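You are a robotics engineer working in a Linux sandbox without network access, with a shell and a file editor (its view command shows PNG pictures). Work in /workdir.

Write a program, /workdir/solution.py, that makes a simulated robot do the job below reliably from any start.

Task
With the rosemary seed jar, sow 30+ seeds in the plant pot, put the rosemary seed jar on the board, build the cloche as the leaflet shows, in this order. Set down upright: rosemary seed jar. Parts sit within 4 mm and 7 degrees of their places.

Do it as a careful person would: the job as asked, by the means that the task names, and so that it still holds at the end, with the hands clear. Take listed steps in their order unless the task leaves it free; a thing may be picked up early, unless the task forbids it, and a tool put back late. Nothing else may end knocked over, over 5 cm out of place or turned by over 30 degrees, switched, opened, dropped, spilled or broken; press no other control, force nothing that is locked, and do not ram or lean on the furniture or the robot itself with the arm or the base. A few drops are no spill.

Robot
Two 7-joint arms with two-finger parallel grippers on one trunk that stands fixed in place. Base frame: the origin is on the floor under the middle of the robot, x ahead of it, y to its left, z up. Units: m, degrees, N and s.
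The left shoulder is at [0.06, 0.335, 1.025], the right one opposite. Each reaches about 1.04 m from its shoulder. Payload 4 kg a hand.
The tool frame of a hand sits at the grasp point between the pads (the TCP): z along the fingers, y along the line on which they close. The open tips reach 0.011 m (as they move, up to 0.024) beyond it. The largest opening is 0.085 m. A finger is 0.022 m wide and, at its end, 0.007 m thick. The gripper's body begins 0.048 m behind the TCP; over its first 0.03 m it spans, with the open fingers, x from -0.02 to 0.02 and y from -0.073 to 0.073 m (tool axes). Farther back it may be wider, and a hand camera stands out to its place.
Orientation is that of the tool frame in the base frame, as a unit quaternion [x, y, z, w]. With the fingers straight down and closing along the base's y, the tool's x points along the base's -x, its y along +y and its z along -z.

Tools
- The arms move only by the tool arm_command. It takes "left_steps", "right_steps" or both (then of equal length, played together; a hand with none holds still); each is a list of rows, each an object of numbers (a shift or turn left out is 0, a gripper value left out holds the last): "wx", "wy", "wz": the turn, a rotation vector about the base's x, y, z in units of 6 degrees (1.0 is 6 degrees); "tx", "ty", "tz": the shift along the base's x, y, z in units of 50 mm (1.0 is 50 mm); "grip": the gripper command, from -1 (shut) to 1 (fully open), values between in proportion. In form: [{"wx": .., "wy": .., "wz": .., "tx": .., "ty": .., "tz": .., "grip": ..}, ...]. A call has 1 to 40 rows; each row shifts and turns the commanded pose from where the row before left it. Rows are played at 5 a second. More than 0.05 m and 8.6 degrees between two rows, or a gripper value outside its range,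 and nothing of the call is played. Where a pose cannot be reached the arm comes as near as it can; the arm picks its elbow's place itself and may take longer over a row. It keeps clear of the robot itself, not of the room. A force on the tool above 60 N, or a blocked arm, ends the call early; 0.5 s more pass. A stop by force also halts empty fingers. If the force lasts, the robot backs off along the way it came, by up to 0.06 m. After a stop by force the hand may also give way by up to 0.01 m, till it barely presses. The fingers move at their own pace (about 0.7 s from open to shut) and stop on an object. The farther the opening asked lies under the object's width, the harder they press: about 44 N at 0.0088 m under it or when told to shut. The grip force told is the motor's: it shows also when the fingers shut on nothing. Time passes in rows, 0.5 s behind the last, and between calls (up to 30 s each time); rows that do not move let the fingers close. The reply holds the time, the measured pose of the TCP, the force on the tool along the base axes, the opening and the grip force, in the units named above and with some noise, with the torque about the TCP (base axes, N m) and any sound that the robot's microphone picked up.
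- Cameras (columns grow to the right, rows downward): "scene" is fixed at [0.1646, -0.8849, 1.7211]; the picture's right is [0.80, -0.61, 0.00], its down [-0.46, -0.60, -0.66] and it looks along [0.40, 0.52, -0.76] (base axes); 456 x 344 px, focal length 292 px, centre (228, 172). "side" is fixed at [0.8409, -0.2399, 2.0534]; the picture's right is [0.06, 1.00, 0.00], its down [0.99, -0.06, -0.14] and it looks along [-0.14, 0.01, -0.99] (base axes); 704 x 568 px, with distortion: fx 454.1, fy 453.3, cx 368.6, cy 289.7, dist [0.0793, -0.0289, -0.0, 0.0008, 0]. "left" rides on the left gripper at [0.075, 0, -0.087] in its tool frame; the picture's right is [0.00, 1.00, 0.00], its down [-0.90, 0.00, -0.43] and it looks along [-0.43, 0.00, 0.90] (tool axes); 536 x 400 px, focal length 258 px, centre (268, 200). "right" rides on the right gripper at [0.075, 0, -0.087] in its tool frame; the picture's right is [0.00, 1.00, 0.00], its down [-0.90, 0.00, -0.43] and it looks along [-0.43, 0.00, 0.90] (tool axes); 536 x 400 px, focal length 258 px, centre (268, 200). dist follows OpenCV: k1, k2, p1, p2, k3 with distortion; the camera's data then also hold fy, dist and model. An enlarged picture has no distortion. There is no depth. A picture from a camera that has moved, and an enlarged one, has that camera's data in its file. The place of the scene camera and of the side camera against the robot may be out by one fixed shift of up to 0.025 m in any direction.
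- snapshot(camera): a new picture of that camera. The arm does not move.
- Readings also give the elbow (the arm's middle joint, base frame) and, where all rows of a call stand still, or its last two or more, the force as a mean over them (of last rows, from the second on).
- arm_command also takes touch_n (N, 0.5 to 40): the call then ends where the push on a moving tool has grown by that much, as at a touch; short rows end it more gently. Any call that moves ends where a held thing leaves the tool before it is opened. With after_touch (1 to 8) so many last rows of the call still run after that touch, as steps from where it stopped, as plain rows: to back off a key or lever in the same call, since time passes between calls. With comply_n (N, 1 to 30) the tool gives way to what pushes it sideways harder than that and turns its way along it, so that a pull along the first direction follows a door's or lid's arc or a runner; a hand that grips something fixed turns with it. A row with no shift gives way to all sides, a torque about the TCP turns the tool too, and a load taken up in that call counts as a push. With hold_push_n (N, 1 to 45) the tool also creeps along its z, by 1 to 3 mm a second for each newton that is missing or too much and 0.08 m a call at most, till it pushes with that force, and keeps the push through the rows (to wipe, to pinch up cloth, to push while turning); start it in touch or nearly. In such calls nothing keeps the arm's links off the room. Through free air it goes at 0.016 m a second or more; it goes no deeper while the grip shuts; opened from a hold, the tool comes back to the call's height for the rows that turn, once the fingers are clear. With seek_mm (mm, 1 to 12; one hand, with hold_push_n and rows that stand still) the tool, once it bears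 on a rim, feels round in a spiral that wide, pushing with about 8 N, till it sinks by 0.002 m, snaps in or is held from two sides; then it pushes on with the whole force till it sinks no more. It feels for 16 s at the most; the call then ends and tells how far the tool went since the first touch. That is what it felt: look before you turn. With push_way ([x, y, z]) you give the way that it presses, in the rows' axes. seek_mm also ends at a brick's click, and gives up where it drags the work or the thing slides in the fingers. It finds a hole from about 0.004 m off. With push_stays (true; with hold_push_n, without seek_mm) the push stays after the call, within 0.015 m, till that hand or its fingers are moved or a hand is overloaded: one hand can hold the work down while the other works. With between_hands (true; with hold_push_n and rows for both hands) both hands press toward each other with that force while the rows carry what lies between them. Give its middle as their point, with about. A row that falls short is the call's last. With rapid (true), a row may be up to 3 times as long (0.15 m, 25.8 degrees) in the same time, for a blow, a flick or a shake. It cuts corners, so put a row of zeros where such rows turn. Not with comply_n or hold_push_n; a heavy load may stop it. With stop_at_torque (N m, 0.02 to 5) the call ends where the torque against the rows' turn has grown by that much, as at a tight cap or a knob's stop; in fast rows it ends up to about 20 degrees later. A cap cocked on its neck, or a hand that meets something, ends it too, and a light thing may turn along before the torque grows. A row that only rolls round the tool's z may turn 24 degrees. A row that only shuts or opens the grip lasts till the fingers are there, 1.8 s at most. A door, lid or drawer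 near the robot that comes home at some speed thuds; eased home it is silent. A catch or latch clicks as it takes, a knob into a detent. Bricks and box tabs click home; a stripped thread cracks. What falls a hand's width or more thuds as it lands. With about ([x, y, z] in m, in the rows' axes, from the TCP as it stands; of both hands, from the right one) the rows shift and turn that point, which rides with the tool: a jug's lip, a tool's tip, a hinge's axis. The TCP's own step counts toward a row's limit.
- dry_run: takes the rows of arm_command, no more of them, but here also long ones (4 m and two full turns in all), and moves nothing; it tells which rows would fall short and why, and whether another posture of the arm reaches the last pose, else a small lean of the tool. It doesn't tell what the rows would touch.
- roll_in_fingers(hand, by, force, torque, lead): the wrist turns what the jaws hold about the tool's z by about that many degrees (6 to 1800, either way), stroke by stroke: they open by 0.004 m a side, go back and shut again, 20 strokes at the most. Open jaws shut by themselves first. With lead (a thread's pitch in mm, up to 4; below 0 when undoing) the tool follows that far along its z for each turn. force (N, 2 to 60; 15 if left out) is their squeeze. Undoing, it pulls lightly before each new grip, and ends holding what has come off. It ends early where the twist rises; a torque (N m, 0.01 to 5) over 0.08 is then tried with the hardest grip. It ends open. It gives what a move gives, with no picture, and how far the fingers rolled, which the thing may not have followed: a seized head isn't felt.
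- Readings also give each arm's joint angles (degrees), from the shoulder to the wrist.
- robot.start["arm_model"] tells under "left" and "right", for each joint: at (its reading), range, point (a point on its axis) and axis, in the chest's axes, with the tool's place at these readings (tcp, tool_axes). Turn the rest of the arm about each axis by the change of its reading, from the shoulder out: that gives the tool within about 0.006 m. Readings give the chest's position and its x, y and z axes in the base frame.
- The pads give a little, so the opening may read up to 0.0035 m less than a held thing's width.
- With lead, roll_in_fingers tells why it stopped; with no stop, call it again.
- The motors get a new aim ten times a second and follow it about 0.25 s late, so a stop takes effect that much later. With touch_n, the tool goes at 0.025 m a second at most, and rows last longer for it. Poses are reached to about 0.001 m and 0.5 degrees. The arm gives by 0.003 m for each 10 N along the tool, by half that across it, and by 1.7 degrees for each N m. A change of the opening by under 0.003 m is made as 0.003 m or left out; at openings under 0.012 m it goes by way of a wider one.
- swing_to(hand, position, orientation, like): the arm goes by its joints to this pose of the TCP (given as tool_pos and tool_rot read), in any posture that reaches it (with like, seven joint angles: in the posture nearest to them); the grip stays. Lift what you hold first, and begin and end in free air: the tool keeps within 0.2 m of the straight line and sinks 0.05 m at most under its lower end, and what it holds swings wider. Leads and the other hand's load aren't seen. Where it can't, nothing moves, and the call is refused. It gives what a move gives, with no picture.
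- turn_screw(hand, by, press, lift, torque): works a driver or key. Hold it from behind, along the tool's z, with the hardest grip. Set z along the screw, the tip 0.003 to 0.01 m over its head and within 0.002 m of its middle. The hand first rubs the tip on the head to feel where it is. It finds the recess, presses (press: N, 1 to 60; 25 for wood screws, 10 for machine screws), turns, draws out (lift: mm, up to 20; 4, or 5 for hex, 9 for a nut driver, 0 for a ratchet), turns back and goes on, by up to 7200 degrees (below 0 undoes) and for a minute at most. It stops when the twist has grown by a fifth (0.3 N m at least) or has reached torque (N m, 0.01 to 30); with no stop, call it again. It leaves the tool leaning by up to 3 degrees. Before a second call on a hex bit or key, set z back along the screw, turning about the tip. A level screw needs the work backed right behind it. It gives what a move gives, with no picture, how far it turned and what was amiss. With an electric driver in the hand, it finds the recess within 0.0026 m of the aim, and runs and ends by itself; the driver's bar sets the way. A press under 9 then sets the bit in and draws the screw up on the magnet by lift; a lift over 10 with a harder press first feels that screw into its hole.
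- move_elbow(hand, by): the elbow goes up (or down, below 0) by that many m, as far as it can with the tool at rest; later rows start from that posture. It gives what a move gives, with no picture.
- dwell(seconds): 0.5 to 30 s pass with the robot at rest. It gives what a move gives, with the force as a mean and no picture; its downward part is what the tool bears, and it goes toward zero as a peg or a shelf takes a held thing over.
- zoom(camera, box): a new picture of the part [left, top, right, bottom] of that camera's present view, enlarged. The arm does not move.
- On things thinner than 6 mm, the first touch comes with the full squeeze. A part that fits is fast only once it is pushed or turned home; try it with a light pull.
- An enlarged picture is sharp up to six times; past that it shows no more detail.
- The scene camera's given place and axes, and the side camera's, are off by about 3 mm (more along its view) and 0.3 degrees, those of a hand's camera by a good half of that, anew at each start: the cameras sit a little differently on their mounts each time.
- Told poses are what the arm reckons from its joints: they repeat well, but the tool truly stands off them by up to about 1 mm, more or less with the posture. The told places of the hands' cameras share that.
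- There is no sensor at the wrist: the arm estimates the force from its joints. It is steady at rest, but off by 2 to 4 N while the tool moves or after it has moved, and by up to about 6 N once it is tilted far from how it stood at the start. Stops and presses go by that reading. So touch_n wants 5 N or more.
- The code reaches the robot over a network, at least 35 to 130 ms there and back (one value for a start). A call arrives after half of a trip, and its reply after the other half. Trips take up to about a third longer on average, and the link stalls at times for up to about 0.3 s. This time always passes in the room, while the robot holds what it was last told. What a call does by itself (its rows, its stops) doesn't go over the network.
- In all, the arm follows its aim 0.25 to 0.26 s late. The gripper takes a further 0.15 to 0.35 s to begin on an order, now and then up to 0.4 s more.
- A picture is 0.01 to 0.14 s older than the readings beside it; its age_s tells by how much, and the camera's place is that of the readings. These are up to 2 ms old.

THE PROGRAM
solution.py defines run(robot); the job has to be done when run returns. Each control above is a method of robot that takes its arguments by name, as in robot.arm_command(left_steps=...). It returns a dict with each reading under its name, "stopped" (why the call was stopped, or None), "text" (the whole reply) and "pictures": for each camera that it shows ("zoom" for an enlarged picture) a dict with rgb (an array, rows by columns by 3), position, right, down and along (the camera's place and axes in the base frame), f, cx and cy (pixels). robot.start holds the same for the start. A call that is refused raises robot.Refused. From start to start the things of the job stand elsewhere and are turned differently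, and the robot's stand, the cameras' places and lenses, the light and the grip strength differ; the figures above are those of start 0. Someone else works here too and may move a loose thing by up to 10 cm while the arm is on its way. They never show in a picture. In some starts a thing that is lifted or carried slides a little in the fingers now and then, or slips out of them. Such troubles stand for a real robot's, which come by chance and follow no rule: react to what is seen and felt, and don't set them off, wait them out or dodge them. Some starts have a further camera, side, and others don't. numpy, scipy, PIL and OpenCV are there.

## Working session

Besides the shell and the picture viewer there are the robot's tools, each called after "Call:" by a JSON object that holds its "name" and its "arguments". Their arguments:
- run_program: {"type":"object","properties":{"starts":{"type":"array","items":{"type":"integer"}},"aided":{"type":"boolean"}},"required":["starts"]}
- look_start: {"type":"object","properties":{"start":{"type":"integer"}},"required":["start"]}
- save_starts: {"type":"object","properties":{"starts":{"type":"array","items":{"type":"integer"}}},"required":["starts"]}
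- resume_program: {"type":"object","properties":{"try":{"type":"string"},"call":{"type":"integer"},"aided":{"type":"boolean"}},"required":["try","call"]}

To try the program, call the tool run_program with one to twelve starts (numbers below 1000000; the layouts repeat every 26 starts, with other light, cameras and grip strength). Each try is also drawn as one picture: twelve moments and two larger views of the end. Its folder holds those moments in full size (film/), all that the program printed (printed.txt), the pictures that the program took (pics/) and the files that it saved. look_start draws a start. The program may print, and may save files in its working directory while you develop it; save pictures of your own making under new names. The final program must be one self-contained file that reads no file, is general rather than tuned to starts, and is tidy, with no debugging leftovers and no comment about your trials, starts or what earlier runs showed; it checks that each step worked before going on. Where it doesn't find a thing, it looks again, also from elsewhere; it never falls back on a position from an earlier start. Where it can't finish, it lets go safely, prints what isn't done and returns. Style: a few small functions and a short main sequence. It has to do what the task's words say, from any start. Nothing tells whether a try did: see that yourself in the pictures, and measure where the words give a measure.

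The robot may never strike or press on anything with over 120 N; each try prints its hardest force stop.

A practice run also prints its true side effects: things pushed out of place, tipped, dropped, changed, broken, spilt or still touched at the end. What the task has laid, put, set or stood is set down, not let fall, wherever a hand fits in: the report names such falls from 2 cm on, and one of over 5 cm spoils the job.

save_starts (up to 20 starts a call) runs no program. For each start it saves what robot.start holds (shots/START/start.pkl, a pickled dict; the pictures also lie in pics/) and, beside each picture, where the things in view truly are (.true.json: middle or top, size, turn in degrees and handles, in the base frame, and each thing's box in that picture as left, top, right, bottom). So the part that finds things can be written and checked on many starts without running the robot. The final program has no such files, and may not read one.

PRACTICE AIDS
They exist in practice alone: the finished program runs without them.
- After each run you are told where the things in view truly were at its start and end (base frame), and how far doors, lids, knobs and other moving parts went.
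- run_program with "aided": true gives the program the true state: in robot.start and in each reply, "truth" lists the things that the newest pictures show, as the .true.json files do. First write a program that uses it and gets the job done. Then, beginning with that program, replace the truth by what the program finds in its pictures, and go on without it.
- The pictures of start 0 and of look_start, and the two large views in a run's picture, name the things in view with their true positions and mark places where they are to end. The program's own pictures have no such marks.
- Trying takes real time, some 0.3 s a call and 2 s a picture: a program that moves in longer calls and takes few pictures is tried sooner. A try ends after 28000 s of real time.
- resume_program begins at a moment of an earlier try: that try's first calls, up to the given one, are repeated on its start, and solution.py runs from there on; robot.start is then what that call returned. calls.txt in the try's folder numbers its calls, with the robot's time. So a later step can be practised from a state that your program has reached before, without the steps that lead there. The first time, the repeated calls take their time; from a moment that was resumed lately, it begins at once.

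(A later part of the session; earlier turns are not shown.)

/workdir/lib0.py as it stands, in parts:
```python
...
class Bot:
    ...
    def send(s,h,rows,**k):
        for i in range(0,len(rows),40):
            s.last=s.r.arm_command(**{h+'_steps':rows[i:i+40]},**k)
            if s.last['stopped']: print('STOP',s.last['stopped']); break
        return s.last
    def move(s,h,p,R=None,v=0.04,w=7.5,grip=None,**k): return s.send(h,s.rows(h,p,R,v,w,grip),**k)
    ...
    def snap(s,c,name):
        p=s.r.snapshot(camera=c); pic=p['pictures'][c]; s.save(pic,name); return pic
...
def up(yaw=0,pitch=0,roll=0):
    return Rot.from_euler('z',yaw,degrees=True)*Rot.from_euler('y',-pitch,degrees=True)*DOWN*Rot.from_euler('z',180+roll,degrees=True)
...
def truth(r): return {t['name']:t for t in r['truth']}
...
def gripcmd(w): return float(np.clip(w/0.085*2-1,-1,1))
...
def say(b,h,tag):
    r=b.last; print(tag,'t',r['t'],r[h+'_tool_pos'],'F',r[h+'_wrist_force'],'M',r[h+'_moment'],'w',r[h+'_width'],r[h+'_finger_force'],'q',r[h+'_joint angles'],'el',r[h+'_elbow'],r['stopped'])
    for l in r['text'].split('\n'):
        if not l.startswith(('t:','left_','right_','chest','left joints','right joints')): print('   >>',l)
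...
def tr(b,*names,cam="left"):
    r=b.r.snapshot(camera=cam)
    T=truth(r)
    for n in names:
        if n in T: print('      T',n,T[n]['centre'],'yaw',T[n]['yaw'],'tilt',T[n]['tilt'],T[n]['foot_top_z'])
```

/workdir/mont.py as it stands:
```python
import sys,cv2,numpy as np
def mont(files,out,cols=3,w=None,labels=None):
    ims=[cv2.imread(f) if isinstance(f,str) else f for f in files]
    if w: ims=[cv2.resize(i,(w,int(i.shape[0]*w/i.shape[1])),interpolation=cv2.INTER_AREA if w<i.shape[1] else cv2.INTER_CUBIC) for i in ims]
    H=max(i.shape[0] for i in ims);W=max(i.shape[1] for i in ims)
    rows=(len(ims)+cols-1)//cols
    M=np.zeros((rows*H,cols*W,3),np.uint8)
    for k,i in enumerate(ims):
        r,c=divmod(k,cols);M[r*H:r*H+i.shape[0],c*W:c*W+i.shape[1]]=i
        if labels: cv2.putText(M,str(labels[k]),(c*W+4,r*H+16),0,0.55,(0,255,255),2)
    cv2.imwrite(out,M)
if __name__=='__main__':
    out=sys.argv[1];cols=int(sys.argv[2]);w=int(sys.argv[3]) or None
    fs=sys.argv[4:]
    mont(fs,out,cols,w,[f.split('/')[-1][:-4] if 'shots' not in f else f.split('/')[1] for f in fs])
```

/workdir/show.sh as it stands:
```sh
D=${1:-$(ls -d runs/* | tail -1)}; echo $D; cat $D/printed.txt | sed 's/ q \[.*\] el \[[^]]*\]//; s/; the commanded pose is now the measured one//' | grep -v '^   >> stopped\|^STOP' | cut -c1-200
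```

Call:
{"name": "resume_program", "arguments": {"try": "007_start1", "call": 12, "aided": true}}

```text
start 1: the program ran to its end; ended at 36 s after 21 calls; force stops 0; side effects: none; picture: runs/010_start1/film.png
truly, at the start (base frame, m): rosemary seed jar middle [0.695, 0.283, 0.843], turned -87.0 degrees; plant pot middle [0.911, 0.024, 0.846], turned 121.0 degrees; board top [0.668, -0.042, 0.808], turned -89.0 degrees; cloche dish middle [0.668, -0.042, 0.826], turned -89.0 degrees; plant stake middle [0.621, 0.19, 0.869], turned -89.0 degrees; stem thermometer middle [0.714, 0.196, 0.869], turned -89.0 degrees; clear dome middle [0.67, -0.237, 0.901], turned -89.0 degrees; vent plug middle [0.717, 0.108, 0.82], turned -89.0 degrees; stake holder middle [0.666, 0.193, 0.823], turned -89.0 degrees
truly, at the end (base frame, m): rosemary seed jar middle [0.695, 0.283, 0.843], turned -87.0 degrees; plant pot middle [0.912, 0.023, 0.846], turned 120.0 degrees; board top [0.668, -0.042, 0.808], turned -89.0 degrees; cloche dish middle [0.668, -0.042, 0.826], turned -89.0 degrees; plant stake middle [0.621, 0.19, 0.869], turned -89.0 degrees; stem thermometer middle [0.714, 0.196, 0.869], turned -89.0 degrees; clear dome middle [0.67, -0.237, 0.901], turned -89.0 degrees; vent plug middle [0.717, 0.108, 0.82], turned -89.0 degrees; teaspoon middle [0.96, 0.175, 0.81], turned 7.0 degrees; wooden dibber middle [0.835, 0.251, 0.813], turned 82.0 degrees; cloche board middle [0.668, -0.042, 0.804], turned -89.0 degrees; label drawer middle [0.721, -0.05, 0.689], slid to 0.0 (shut 0.0, open 0.3); lined paper middle [1.142, -0.03, 0.804]; soil tamper middle [0.925, 0.28, 0.839], turned -90.0 degrees; empty pot middle [1.05, 0.27, 0.846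], turned -66.0 degrees; stake holder middle [0.666, 0.193, 0.823], turned -89.0 degrees
truly, parts that move: label drawer slides from 0 (shut) to 300 (open) mm: 0 at the start, 0 to 0 on the way, 0 at the end
STOP stopped in row 4 (left hand): the held thing left the tool; the commanded pose is now the measured one
grip t 23.0 [0.9034, 0.0249, 0.838] F [2.0, 1.2, -0.5] M [0.14, -0.27, 0.13] w 0.0792 6.9 q [28.2, 68.5, 8.4, 65.1, -32.1, -20.0, 17.1] el [0.4081, 0.15, 1.1781] stopped in row 4 (left hand): the held thing left the tool; the commanded pose is now the measured one
   >> stopped in row 4 (left hand): the held thing left the tool; the commanded pose is now the measured one
dw t 24.1 [0.9029, 0.0248, 0.8382] F [1.3, 1.2, -0.1] M [0.2, -0.31, 0.15] w 0.0764 2.3 q [28.2, 68.4, 8.4, 65.2, -32.0, -20.1, 17.1] el [0.408, 0.1501, 1.179] None
dw t 25.4 [0.9029, 0.0248, 0.8382] F [1.4, 1.2, 0.1] M [0.19, -0.31, 0.14] w 0.0764 2.4 q [28.2, 68.4, 8.4, 65.2, -32.0, -20.1, 17.1] el [0.408, 0.1501, 1.179] None
dw t 26.7 [0.9029, 0.0248, 0.8381] F [1.4, 1.2, 0.1] M [0.18, -0.34, 0.13] w 0.0764 2.4 q [28.2, 68.4, 8.4, 65.2, -32.0, -20.1, 17.1] el [0.408, 0.1501, 1.179] None
dw t 28.0 [0.9029, 0.0248, 0.8381] F [1.4, 1.1, 0.2] M [0.17, -0.32, 0.13] w 0.0764 2.1 q [28.2, 68.4, 8.4, 65.2, -32.0, -20.1, 17.1] el [0.408, 0.1501, 1.179] None
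dw t 29.2 [0.9029, 0.0248, 0.8381] F [1.5, 1.1, 0.2] M [0.19, -0.31, 0.16] w 0.0764 2.2 q [28.2, 68.4, 8.4, 65.2, -32.0, -20.1, 17.1] el [0.408, 0.1501, 1.179] None
dw t 30.5 [0.9029, 0.0248, 0.8381] F [1.5, 1.1, 0.2] M [0.2, -0.34, 0.15] w 0.0764 2.4 q [28.2, 68.4, 8.4, 65.2, -32.0, -20.1, 17.1] el [0.408, 0.1501, 1.179] None
dw t 31.8 [0.9029, 0.0248, 0.8381] F [1.5, 1.2, 0.4] M [0.18, -0.3, 0.12] w 0.0764 2.0 q [28.2, 68.4, 8.4, 65.2, -32.0, -20.1, 17.1] el [0.408, 0.1501, 1.179] None
dw t 33.0 [0.9029, 0.0248, 0.8381] F [1.6, 1.1, 0.4] M [0.17, -0.29, 0.13] w 0.0764 2.5 q [28.2, 68.4, 8.4, 65.2, -32.0, -20.1, 17.1] el [0.408, 0.1501, 1.179] None
      T plant pot [0.912, 0.023, 0.846] yaw 120.0 tilt 0 [0.803, 0.888]
```

```bash
cd /workdir; sh show.sh; D=$(ls -d runs/* | tail -1); python3 mont.py w/a.png 5 300 $(ls $D/g?.png)
```

```text
runs/010_start1
grip t 23.0 [0.9034, 0.0249, 0.838] F [2.0, 1.2, -0.5] M [0.14, -0.27, 0.13] w 0.0792 6.9 stopped in row 4 (left hand): the held thing left the tool
dw t 24.1 [0.9029, 0.0248, 0.8382] F [1.3, 1.2, -0.1] M [0.2, -0.31, 0.15] w 0.0764 2.3 None
dw t 25.4 [0.9029, 0.0248, 0.8382] F [1.4, 1.2, 0.1] M [0.19, -0.31, 0.14] w 0.0764 2.4 None
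dw t 26.7 [0.9029, 0.0248, 0.8381] F [1.4, 1.2, 0.1] M [0.18, -0.34, 0.13] w 0.0764 2.4 None
dw t 28.0 [0.9029, 0.0248, 0.8381] F [1.4, 1.1, 0.2] M [0.17, -0.32, 0.13] w 0.0764 2.1 None
dw t 29.2 [0.9029, 0.0248, 0.8381] F [1.5, 1.1, 0.2] M [0.19, -0.31, 0.16] w 0.0764 2.2 None
dw t 30.5 [0.9029, 0.0248, 0.8381] F [1.5, 1.1, 0.2] M [0.2, -0.34, 0.15] w 0.0764 2.4 None
dw t 31.8 [0.9029, 0.0248, 0.8381] F [1.5, 1.2, 0.4] M [0.18, -0.3, 0.12] w 0.0764 2.0 None
dw t 33.0 [0.9029, 0.0248, 0.8381] F [1.6, 1.1, 0.4] M [0.17, -0.29, 0.13] w 0.0764 2.5 None
      T plant pot [0.912, 0.023, 0.846] yaw 120.0 tilt 0 [0.803, 0.888]
```

View /workdir/w/a.png

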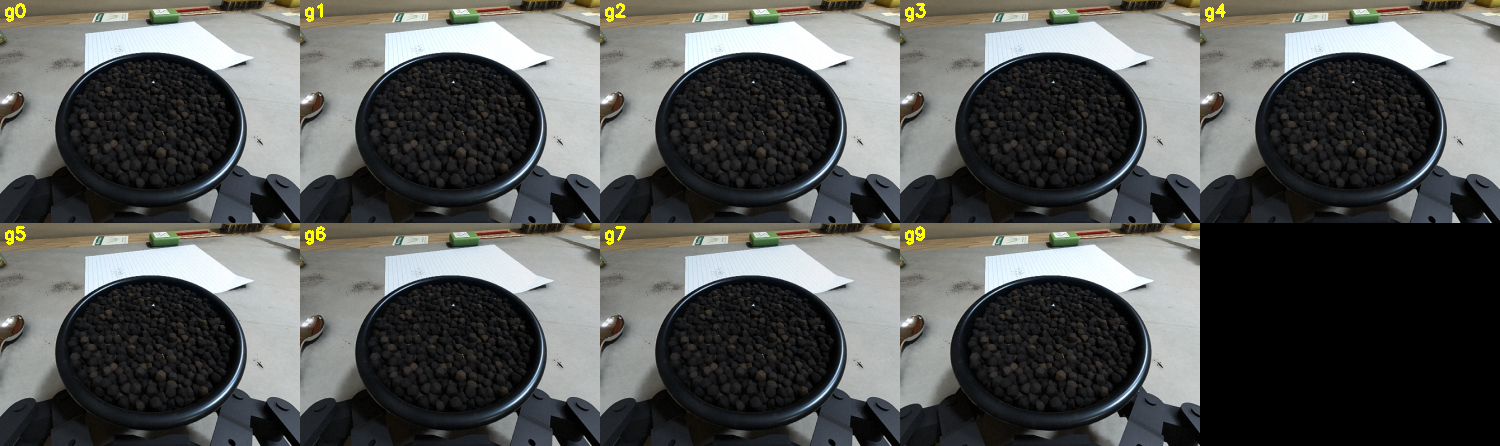

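```bash
cd /workdir; cat lib0.py > solution.py; cat >> solution.py <<'E'
def run(robot):
    b=Bot.__new__(Bot); b.r=robot; N='plant pot'; b.last=robot.dwell(seconds=0.5)
    f=Rot.from_euler('z',-10,degrees=True).apply([1,0,0])
    for i,(pitch,h,s,w) in enumerate(((66,0.035,0.005,0.076),(70,0.038,0.004,0.077),(73,0.043,0.004,0.078),(73,0.043,0.004,0.0765),(60,0.033,0.008,0.076),(66,0.035,0.005,0.074),(66,0.035,0.005,0.073),(66,0.035,0.005,0.072))):
        P=np.array(truth(robot.snapshot(camera='left'))[N]['centre']); print('==',pitch,h,s,w,P)
        R=up(-10,pitch); g=np.array([P[0],P[1],0.803+h])-s*f
        b.move('left',g-0.04*f,R,v=0.015); b.move('left',g,R,v=0.008); tr(b,N)
        b.send('left',[{'grip':gripcmd(w)}]); say(b,'left','grip'); b.last=robot.dwell(seconds=0.7); say(b,'left','dw')
        b.move('left',g+[0,0,0.04],R,v=0.008); say(b,'left','lift'); tr(b,N)
        b.move('left',g+[-0.06,0,0.04],R,v=0.015); b.move('left',g+[0,0,0.04],R,v=0.015); say(b,'left','moved'); tr(b,N); b.snap('left',f'g{i}')
        foot=truth(robot.snapshot(camera='left'))[N]['centre'][2]-0.846
        b.move('left',g+[0,0,0.04-foot],R,v=0.008); say(b,'left','down'); tr(b,N)
        b.send('left',[{'grip':1}]); b.move('left',g-0.04*f,R,v=0.01); b.snap('left',f'o{i}')
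E
```

```text
(no output)
```

Call:
{"name": "resume_program", "arguments": {"try": "007_start1", "call": 8, "aided": true}}

```text
start 1: the program ran to its end; ended at 155 s after 145 calls; force stops 0; side effects: spilled 8 ml or g; something was spilt; picture: runs/011_start1/film.png
truly, at the start (base frame, m): rosemary seed jar middle [0.695, 0.283, 0.843], turned -87.0 degrees; plant pot middle [0.911, 0.024, 0.846], turned 121.0 degrees; board top [0.668, -0.042, 0.808], turned -89.0 degrees; cloche dish middle [0.668, -0.042, 0.826], turned -89.0 degrees; plant stake middle [0.621, 0.19, 0.869], turned -89.0 degrees; stem thermometer middle [0.714, 0.196, 0.869], turned -89.0 degrees; clear dome middle [0.67, -0.237, 0.901], turned -89.0 degrees; vent plug middle [0.717, 0.108, 0.82], turned -89.0 degrees; stake holder middle [0.666, 0.193, 0.823], turned -89.0 degrees
truly, at the end (base frame, m): rosemary seed jar middle [0.695, 0.283, 0.843], turned -87.0 degrees; plant pot middle [0.902, 0.021, 0.851], turned 111.0 degrees; board top [0.668, -0.042, 0.808], turned -89.0 degrees; cloche dish middle [0.668, -0.042, 0.826], turned -89.0 degrees; plant stake middle [0.621, 0.19, 0.869], turned -89.0 degrees; stem thermometer middle [0.714, 0.196, 0.869], turned -89.0 degrees; clear dome middle [0.67, -0.237, 0.901], turned -89.0 degrees; vent plug middle [0.717, 0.108, 0.82], turned -89.0 degrees; teaspoon middle [0.96, 0.175, 0.81], turned 7.0 degrees; wooden dibber middle [0.835, 0.251, 0.813], turned 82.0 degrees; cloche board middle [0.668, -0.042, 0.804], turned -89.0 degrees; label drawer middle [0.721, -0.05, 0.689], slid to 0.0 (shut 0.0, open 0.3); soil tamper middle [0.925, 0.28, 0.839], turned -90.0 degrees; stake holder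 middle [0.666, 0.193, 0.823], turned -89.0 degrees; lined paper middle [1.142, -0.03, 0.804]; empty pot middle [1.05, 0.27, 0.846], turned -66.0 degrees
truly, parts that move: label drawer slides from 0 (shut) to 300 (open) mm: 0 at the start, 0 to 0 on the way, 0 at the end
 0.0752 3.2 q [27.0, 69.0, 6.3, 63.6, -34.5, -20.0, 21.3] el [0.4129, 0.1559, 1.1751] None
      T plant pot [0.915, 0.024, 0.846] yaw 120.0 tilt 0 [0.803, 0.888]
== 66 0.035 0.005 0.073 [0.915 0.024 0.846]
      T plant pot [0.915, 0.024, 0.846] yaw 120.0 tilt 0 [0.803, 0.888]
grip t 124.2 [0.91, 0.0247, 0.8391] F [2.6, 1.1, 1.8] M [0.14, -0.27, 0.13] w 0.0745 6.3 q [26.5, 69.0, 5.6, 63.2, -34.7, -19.7, 22.0] el [0.4142, 0.159, 1.175] None
dw t 125.6 [0.91, 0.0247, 0.8391] F [2.7, 1.0, 1.9] M [0.08, -0.28, 0.12] w 0.0745 5.7 q [26.5, 69.0, 5.6, 63.2, -34.7, -19.7, 22.1] el [0.4142, 0.159, 1.175] None
lift t 127.2 [0.9103, 0.0243, 0.8768] F [3.4, 0.7, -3.1] M [0.06, -0.34, -0.01] w 0.0739 4.6 q [27.8, 65.3, 8.4, 63.9, -37.7, -16.0, 23.4] el [0.401, 0.1559, 1.1998] None
      T plant pot [0.917, 0.023, 0.883] yaw 120.0 tilt 0 [0.84, 0.926]
moved t 131.3 [0.91, 0.0243, 0.8774] F [1.8, -0.3, -2.1] M [0.18, -0.37, 0.21] w 0.0739 5.4 q [27.1, 65.2, 7.0, 64.1, -36.9, -16.6, 24.4] el [0.403, 0.1609, 1.201] None
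      T plant pot [0.916, 0.023, 0.884] yaw 119.0 tilt 0 [0.841, 0.927]
down t 133.3 [0.9107, 0.0255, 0.843] F [0.8, -0.3, 3.0] M [0.21, -0.12, 0.17] w 0.0745 5.6 q [26.3, 68.6, 5.2, 63.3, -34.8, -19.6, 22.5] el [0.4139, 0.161, 1.178] None
      T plant pot [0.916, 0.024, 0.849] yaw 120.0 tilt 1 [0.806, 0.893]
== 66 0.035 0.005 0.072 [0.917 0.024 0.85 ]
      T plant pot [0.917, 0.025, 0.85] yaw 117.0 tilt 7 [0.799, 0.9]
grip t 142.1 [0.9115, 0.0249, 0.8385] F [2.4, -0.5, 1.4] M [0.23, -0.13, 0.34] w 0.0735 6.4 q [25.9, 69.2, 4.7, 63.1, -32.8, -20.3, 21.4] el [0.4171, 0.1632, 1.173] None
dw t 143.4 [0.9116, 0.025, 0.8384] F [2.5, -0.5, 1.3] M [0.24, -0.11, 0.35] w 0.0735 5.5 q [25.9, 69.3, 4.7, 63.1, -32.8, -20.3, 21.4] el [0.4171, 0.1632, 1.173] None
lift t 145.0 [0.9116, 0.0253, 0.8775] F [2.8, 0.2, -1.9] M [0.21, -0.22, 0.2] w 0.0735 5.5 q [28.0, 65.3, 9.2, 63.5, -38.1, -15.0, 23.5] el [0.4, 0.155, 1.2] None
      T plant pot [0.92, 0.023, 0.889] yaw 117.0 tilt 6 [0.839, 0.938]
moved t 149.1 [0.9123, 0.0254, 0.8781] F [2.6, 0.1, -2.2] M [0.12, -0.07, 0.11] w 0.0735 5.1 q [27.9, 65.3, 8.9, 63.3, -39.0, -15.1, 24.6] el [0.4011, 0.1559, 1.2002] None
      T plant pot [0.92, 0.023, 0.889] yaw 117.0 tilt 6 [0.84, 0.939]
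down t 151.3 [0.9135, 0.0246, 0.8381] F [2.7, 0.5, 2.6] M [-0.02, -0.11, 0.33] w 0.0732 5.4 q [26.9, 69.5, 6.4, 62.2, -35.7, -19.3, 22.8] el [0.4141, 0.1561, 1.1711] None
      T plant pot [0.921, 0.022, 0.85] yaw 117.0 tilt 5 [0.802, 0.898]
```

```bash
cd /workdir; sh show.sh; D=$(ls -d runs/* | tail -1); python3 mont.py w/a.png 8 230 $(ls $D/g?.png) $(ls $D/o?.png)
```

```text
runs/011_start1
== 66 0.035 0.005 0.076 [0.911 0.024 0.846]
      T plant pot [0.911, 0.024, 0.846] yaw 121.0 tilt 0 [0.803, 0.888]
grip t 22.2 [0.9056, 0.0252, 0.8391] F [0.9, 0.7, 0.0] M [-0.1, -0.23, 0.25] w 0.0768 3.5 None
dw t 23.5 [0.9056, 0.0252, 0.8392] F [0.5, 0.7, 0.3] M [-0.07, -0.23, 0.27] w 0.0764 2.6 None
lift t 25.1 [0.9068, 0.0245, 0.877] F [2.7, -1.0, -2.8] M [0.27, -0.03, 0.1] w 0.0764 1.7 None
      T plant pot [0.913, 0.023, 0.884] yaw 121.0 tilt 0 [0.841, 0.926]
moved t 28.5 [0.906, 0.0248, 0.8771] F [1.7, 0.1, -3.0] M [0.1, -0.48, 0.15] w 0.0764 2.3 None
      T plant pot [0.912, 0.024, 0.884] yaw 121.0 tilt 0 [0.841, 0.927]
down t 30.6 [0.906, 0.0245, 0.8412] F [3.3, 0.9, -1.1] M [0.23, -0.03, -0.2] w 0.0764 1.5 None
      T plant pot [0.912, 0.024, 0.848] yaw 121.0 tilt 0 [0.805, 0.891]
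== 70 0.038 0.004 0.077 [0.912 0.024 0.846]
      T plant pot [0.912, 0.024, 0.846] yaw 121.0 tilt 0 [0.803, 0.888]
grip t 37.7 [0.9079, 0.0243, 0.8414] F [2.5, 0.3, -0.9] M [0.2, -0.41, 0.13] w 0.0781 2.6 None
dw t 39.0 [0.9079, 0.0243, 0.8414] F [2.3, 0.5, -0.6] M [0.22, -0.43, 0.11] w 0.0781 1.6 None
lift t 40.7 [0.9073, 0.0249, 0.8798] F [3.2, -0.4, -1.8] M [0.32, -0.17, 0.04] w 0.0775 1.5 None
      T plant pot [0.912, 0.024, 0.884] yaw 120.0 tilt 0 [0.841, 0.927]
moved t 43.8 [0.9087, 0.0245, 0.8811] F [1.4, 1.0, -2.2] M [0.22, -0.14, 0.05] w 0.0775 2.1 None
      T plant pot [0.913, 0.024, 0.885] yaw 120.0 tilt 1 [0.842, 0.928]
down t 46.0 [0.9081, 0.0249, 0.8419] F [3.3, 0.7, -1.0] M [0.23, -0.22, 0.11] w 0.0775 1.2 None
      T plant pot [0.913, 0.024, 0.846] yaw 120.0 tilt 0 [0.803, 0.889]
== 73 0.043 0.004 0.078 [0.912 0.024 0.846]
      T plant pot [0.912, 0.024, 0.846] yaw 120.0 tilt 0 [0.803, 0.888]
grip t 52.9 [0.9074, 0.0246, 0.846] F [2.4, 1.3, 0.5] M [0.21, -0.23, 0.05] w 0.0792 2.5 None
dw t 54.2 [0.9073, 0.0246, 0.846] F [2.6, 1.0, 0.9] M [0.17, -0.25, 0.07] w 0.0788 2.0 None
lift t 56.1 [0.9079, 0.0247, 0.8853] F [1.2, -1.2, -1.7] M [0.25, -0.36, 0.4] w 0.0788 1.6 None
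      T plant pot [0.913, 0.023, 0.885] yaw 121.0 tilt 0 [0.842, 0.928]
moved t 59.2 [0.9084, 0.0259, 0.8856] F [3.2, 1.0, -1.3] M [0.13, -0.22, 0.11] w 0.0788 1.1 None
      T plant pot [0.914, 0.025, 0.885] yaw 120.0 tilt 0 [0.843, 0.928]
down t 61.3 [0.9082, 0.0244, 0.8474] F [2.2, 0.5, -1.9] M [0.2, -0.34, 0.13] w 0.0788 1.7 None
      T plant pot [0.913, 0.024, 0.846] yaw 120.0 tilt 1 [0.803, 0.889]
== 73 0.043 0.004 0.0765 [0.913 0.024 0.846]
      T plant pot [0.913, 0.024, 0.846] yaw 120.0 tilt 0 [0.803, 0.888]
grip t 68.3 [0.9083, 0.0248, 0.8471] F [2.1, 0.6, 1.5] M [-0.03, -0.25, 0.09] w 0.0775 4.1 None
dw t 69.7 [0.9083, 0.0248, 0.8471] F [1.9, 0.5, 2.2] M [-0.04, -0.27, 0.13] w 0.0775 3.2 None
lift t 71.3 [0.9094, 0.0244, 0.8851] F [3.0, 2.2, -3.3] M [-0.04, -0.41, -0.17] w 0.0771 2.8 None
      T plant pot [0.915, 0.023, 0.883] yaw 120.0 tilt 0 [0.841, 0.926]
moved t 76.2 [0.9092, 0.0245, 0.888] F [3.1, 0.8, -3.3] M [0.14, -0.26, 0.05] w 0.0771 2.9 None
      T plant pot [0.915, 0.023, 0.886] yaw 120.0 tilt 1 [0.843, 0.93]
down t 78.4 [0.9096, 0.0242, 0.847] F [3.0, 1.2, 2.0] M [0.14, -0.04, 0.0] w 0.0771 2.2 None
      T plant pot [0.915, 0.023, 0.846] yaw 120.0 tilt 0 [0.803, 0.888]
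== 60 0.033 0.008 0.076 [0.915 0.023 0.846]
      T plant pot [0.915, 0.023, 0.846] yaw 120.0 tilt 0 [0.803, 0.888]
grip t 88.1 [0.907, 0.025, 0.8362] F [3.3, 0.2, -0.2] M [0.12, -0.07, 0.14] w 0.0851 0.1 stopped in row 1 (left hand): the held thing left the tool
dw t 89.4 [0.9068, 0.0249, 0.8365] F [3.0, 0.3, 0.2] M [0.1, -0.08, 0.08] w 0.0768 2.2 None
lift t 91.0 [0.9074, 0.0238, 0.876] F [2.4, 0.7, -2.3] M [0.15, -0.16, -0.06] w 0.0768 1.4 None
      T plant pot [0.917, 0.022, 0.883] yaw 120.0 tilt 4 [0.835, 0.93]
moved t 95.2 [0.907, 0.025, 0.8757] F [1.4, 0.9, -1.8] M [0.02, -0.27, 0.16] w 0.0768 2.1 None
      T plant pot [0.914, 0.024, 0.877] yaw 117.0 tilt 22 [0.811, 0.943]
down t 97.0 [0.9079, 0.0241, 0.8485] F [-0.2, 0.4, 3.4] M [0.08, -0.4, 0.26] w 0.0771 3.0 None
      T plant pot [0.913, 0.023, 0.853] yaw 117.0 tilt 14 [0.794, 0.911]
== 66 0.035 0.005 0.074 [0.913 0.024 0.846]
      T plant pot [0.913, 0.024, 0.846] yaw 119.0 tilt 0 [0.803, 0.888]
grip t 105.9 [0.9079, 0.0242, 0.8383] F [2.5, 1.6, 1.7] M [0.08, -0.34, -0.05] w 0.0752 3.6 None
dw t 107.2 [0.9079, 0.0242, 0.8381] F [2.4, 1.6, 2.0] M [0.1, -0.3, -0.02] w 0.0752 4.2 None
lift t 109.6 [0.908, 0.0246, 0.8761] F [3.2, -0.5, -2.2] M [0.27, -0.12, 0.27] w 0.0752 3.7 None
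      T plant pot [0.914, 0.023, 0.884] yaw 120.0 tilt 0 [0.841, 0.927]
moved t 113.5 [0.9074, 0.0251, 0.8787] F [2.2, 0.2, -1.2] M [0.34, -0.05, 0.24] w 0.0749 2.9 None
      T plant pot [0.914, 0.024, 0.886] yaw 120.0 tilt 0 [0.843, 0.929]
down t 115.7 [0.9087, 0.0253, 0.8381] F [2.1, -0.4, -0.4] M [0.19, -0.07, 0.32] w 0.0752 3.2 None
      T plant pot [0.915, 0.024, 0.846] yaw 120.0 tilt 0 [0.803, 0.888]
== 66 0.035 0.005 0.073 [0.915 0.024 0.846]
      T plant pot [0.915, 0.024, 0.846] yaw 120.0 tilt 0 [0.803, 0.888]
grip t 124.2 [0.91, 0.0247, 0.8391] F [2.6, 1.1, 1.8] M [0.14, -0.27, 0.13] w 0.0745 6.3 None
dw t 125.6 [0.91, 0.0247, 0.8391] F [2.7, 1.0, 1.9] M [0.08, -0.28, 0.12] w 0.0745 5.7 None
lift t 127.2 [0.9103, 0.0243, 0.8768] F [3.4, 0.7, -3.1] M [0.06, -0.34, -0.01] w 0.0739 4.6 None
      T plant pot [0.917, 0.023, 0.883] yaw 120.0 tilt 0 [0.84, 0.926]
moved t 131.3 [0.91, 0.0243, 0.8774] F [1.8, -0.3, -2.1] M [0.18, -0.37, 0.21] w 0.0739 5.4 None
      T plant pot [0.916, 0.023, 0.884] yaw 119.0 tilt 0 [0.841, 0.927]
down t 133.3 [0.9107, 0.0255, 0.843] F [0.8, -0.3, 3.0] M [0.21, -0.12, 0.17] w 0.0745 5.6 None
      T plant pot [0.916, 0.024, 0.849] yaw 120.0 tilt 1 [0.806, 0.893]
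== 66 0.035 0.005 0.072 [0.917 0.024 0.85 ]
      T plant pot [0.917, 0.025, 0.85] yaw 117.0 tilt 7 [0.799, 0.9]
grip t 142.1 [0.9115, 0.0249, 0.8385] F [2.4, -0.5, 1.4] M [0.23, -0.13, 0.34] w 0.0735 6.4 None
dw t 143.4 [0.9116, 0.025, 0.8384] F [2.5, -0.5, 1.3] M [0.24, -0.11, 0.35] w 0.0735 5.5 None
lift t 145.0 [0.9116, 0.0253, 0.8775] F [2.8, 0.2, -1.9] M [0.21, -0.22, 0.2] w 0.0735 5.5 None
      T plant pot [0.92, 0.023, 0.889] yaw 117.0 tilt 6 [0.839, 0.938]
moved t 149.1 [0.9123, 0.0254, 0.8781] F [2.6, 0.1, -2.2] M [0.12, -0.07, 0.11] w 0.0735 5.1 None
      T plant pot [0.92, 0.023, 0.889] yaw 117.0 tilt 6 [0.84, 0.939]
down t 151.3 [0.9135, 0.0246, 0.8381] F [2.7, 0.5, 2.6] M [-0.02, -0.11, 0.33] w 0.0732 5.4 None
      T plant pot [0.921, 0.022, 0.85] yaw 117.0 tilt 5 [0.802, 0.898]
```

View /workdir/w/a.png

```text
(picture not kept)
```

```bash
cd /workdir; D=runs/011_start1; cat > t.py <<'E'
import cv2
from mont import mont
D='runs/011_start1'
ims=[cv2.resize(cv2.imread(f'{D}/o{i}.png')[150:330,150:390],None,fx=2,fy=2,interpolation=cv2.INTER_CUBIC) for i in range(8)]
ims=[(255*(i/255.)**0.6).astype('uint8') for i in ims]
mont(ims,'w/a.png',4,None,[f'o{i}' for i in range(8)])
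E
python3 t.py
```

```text
(no output)
```

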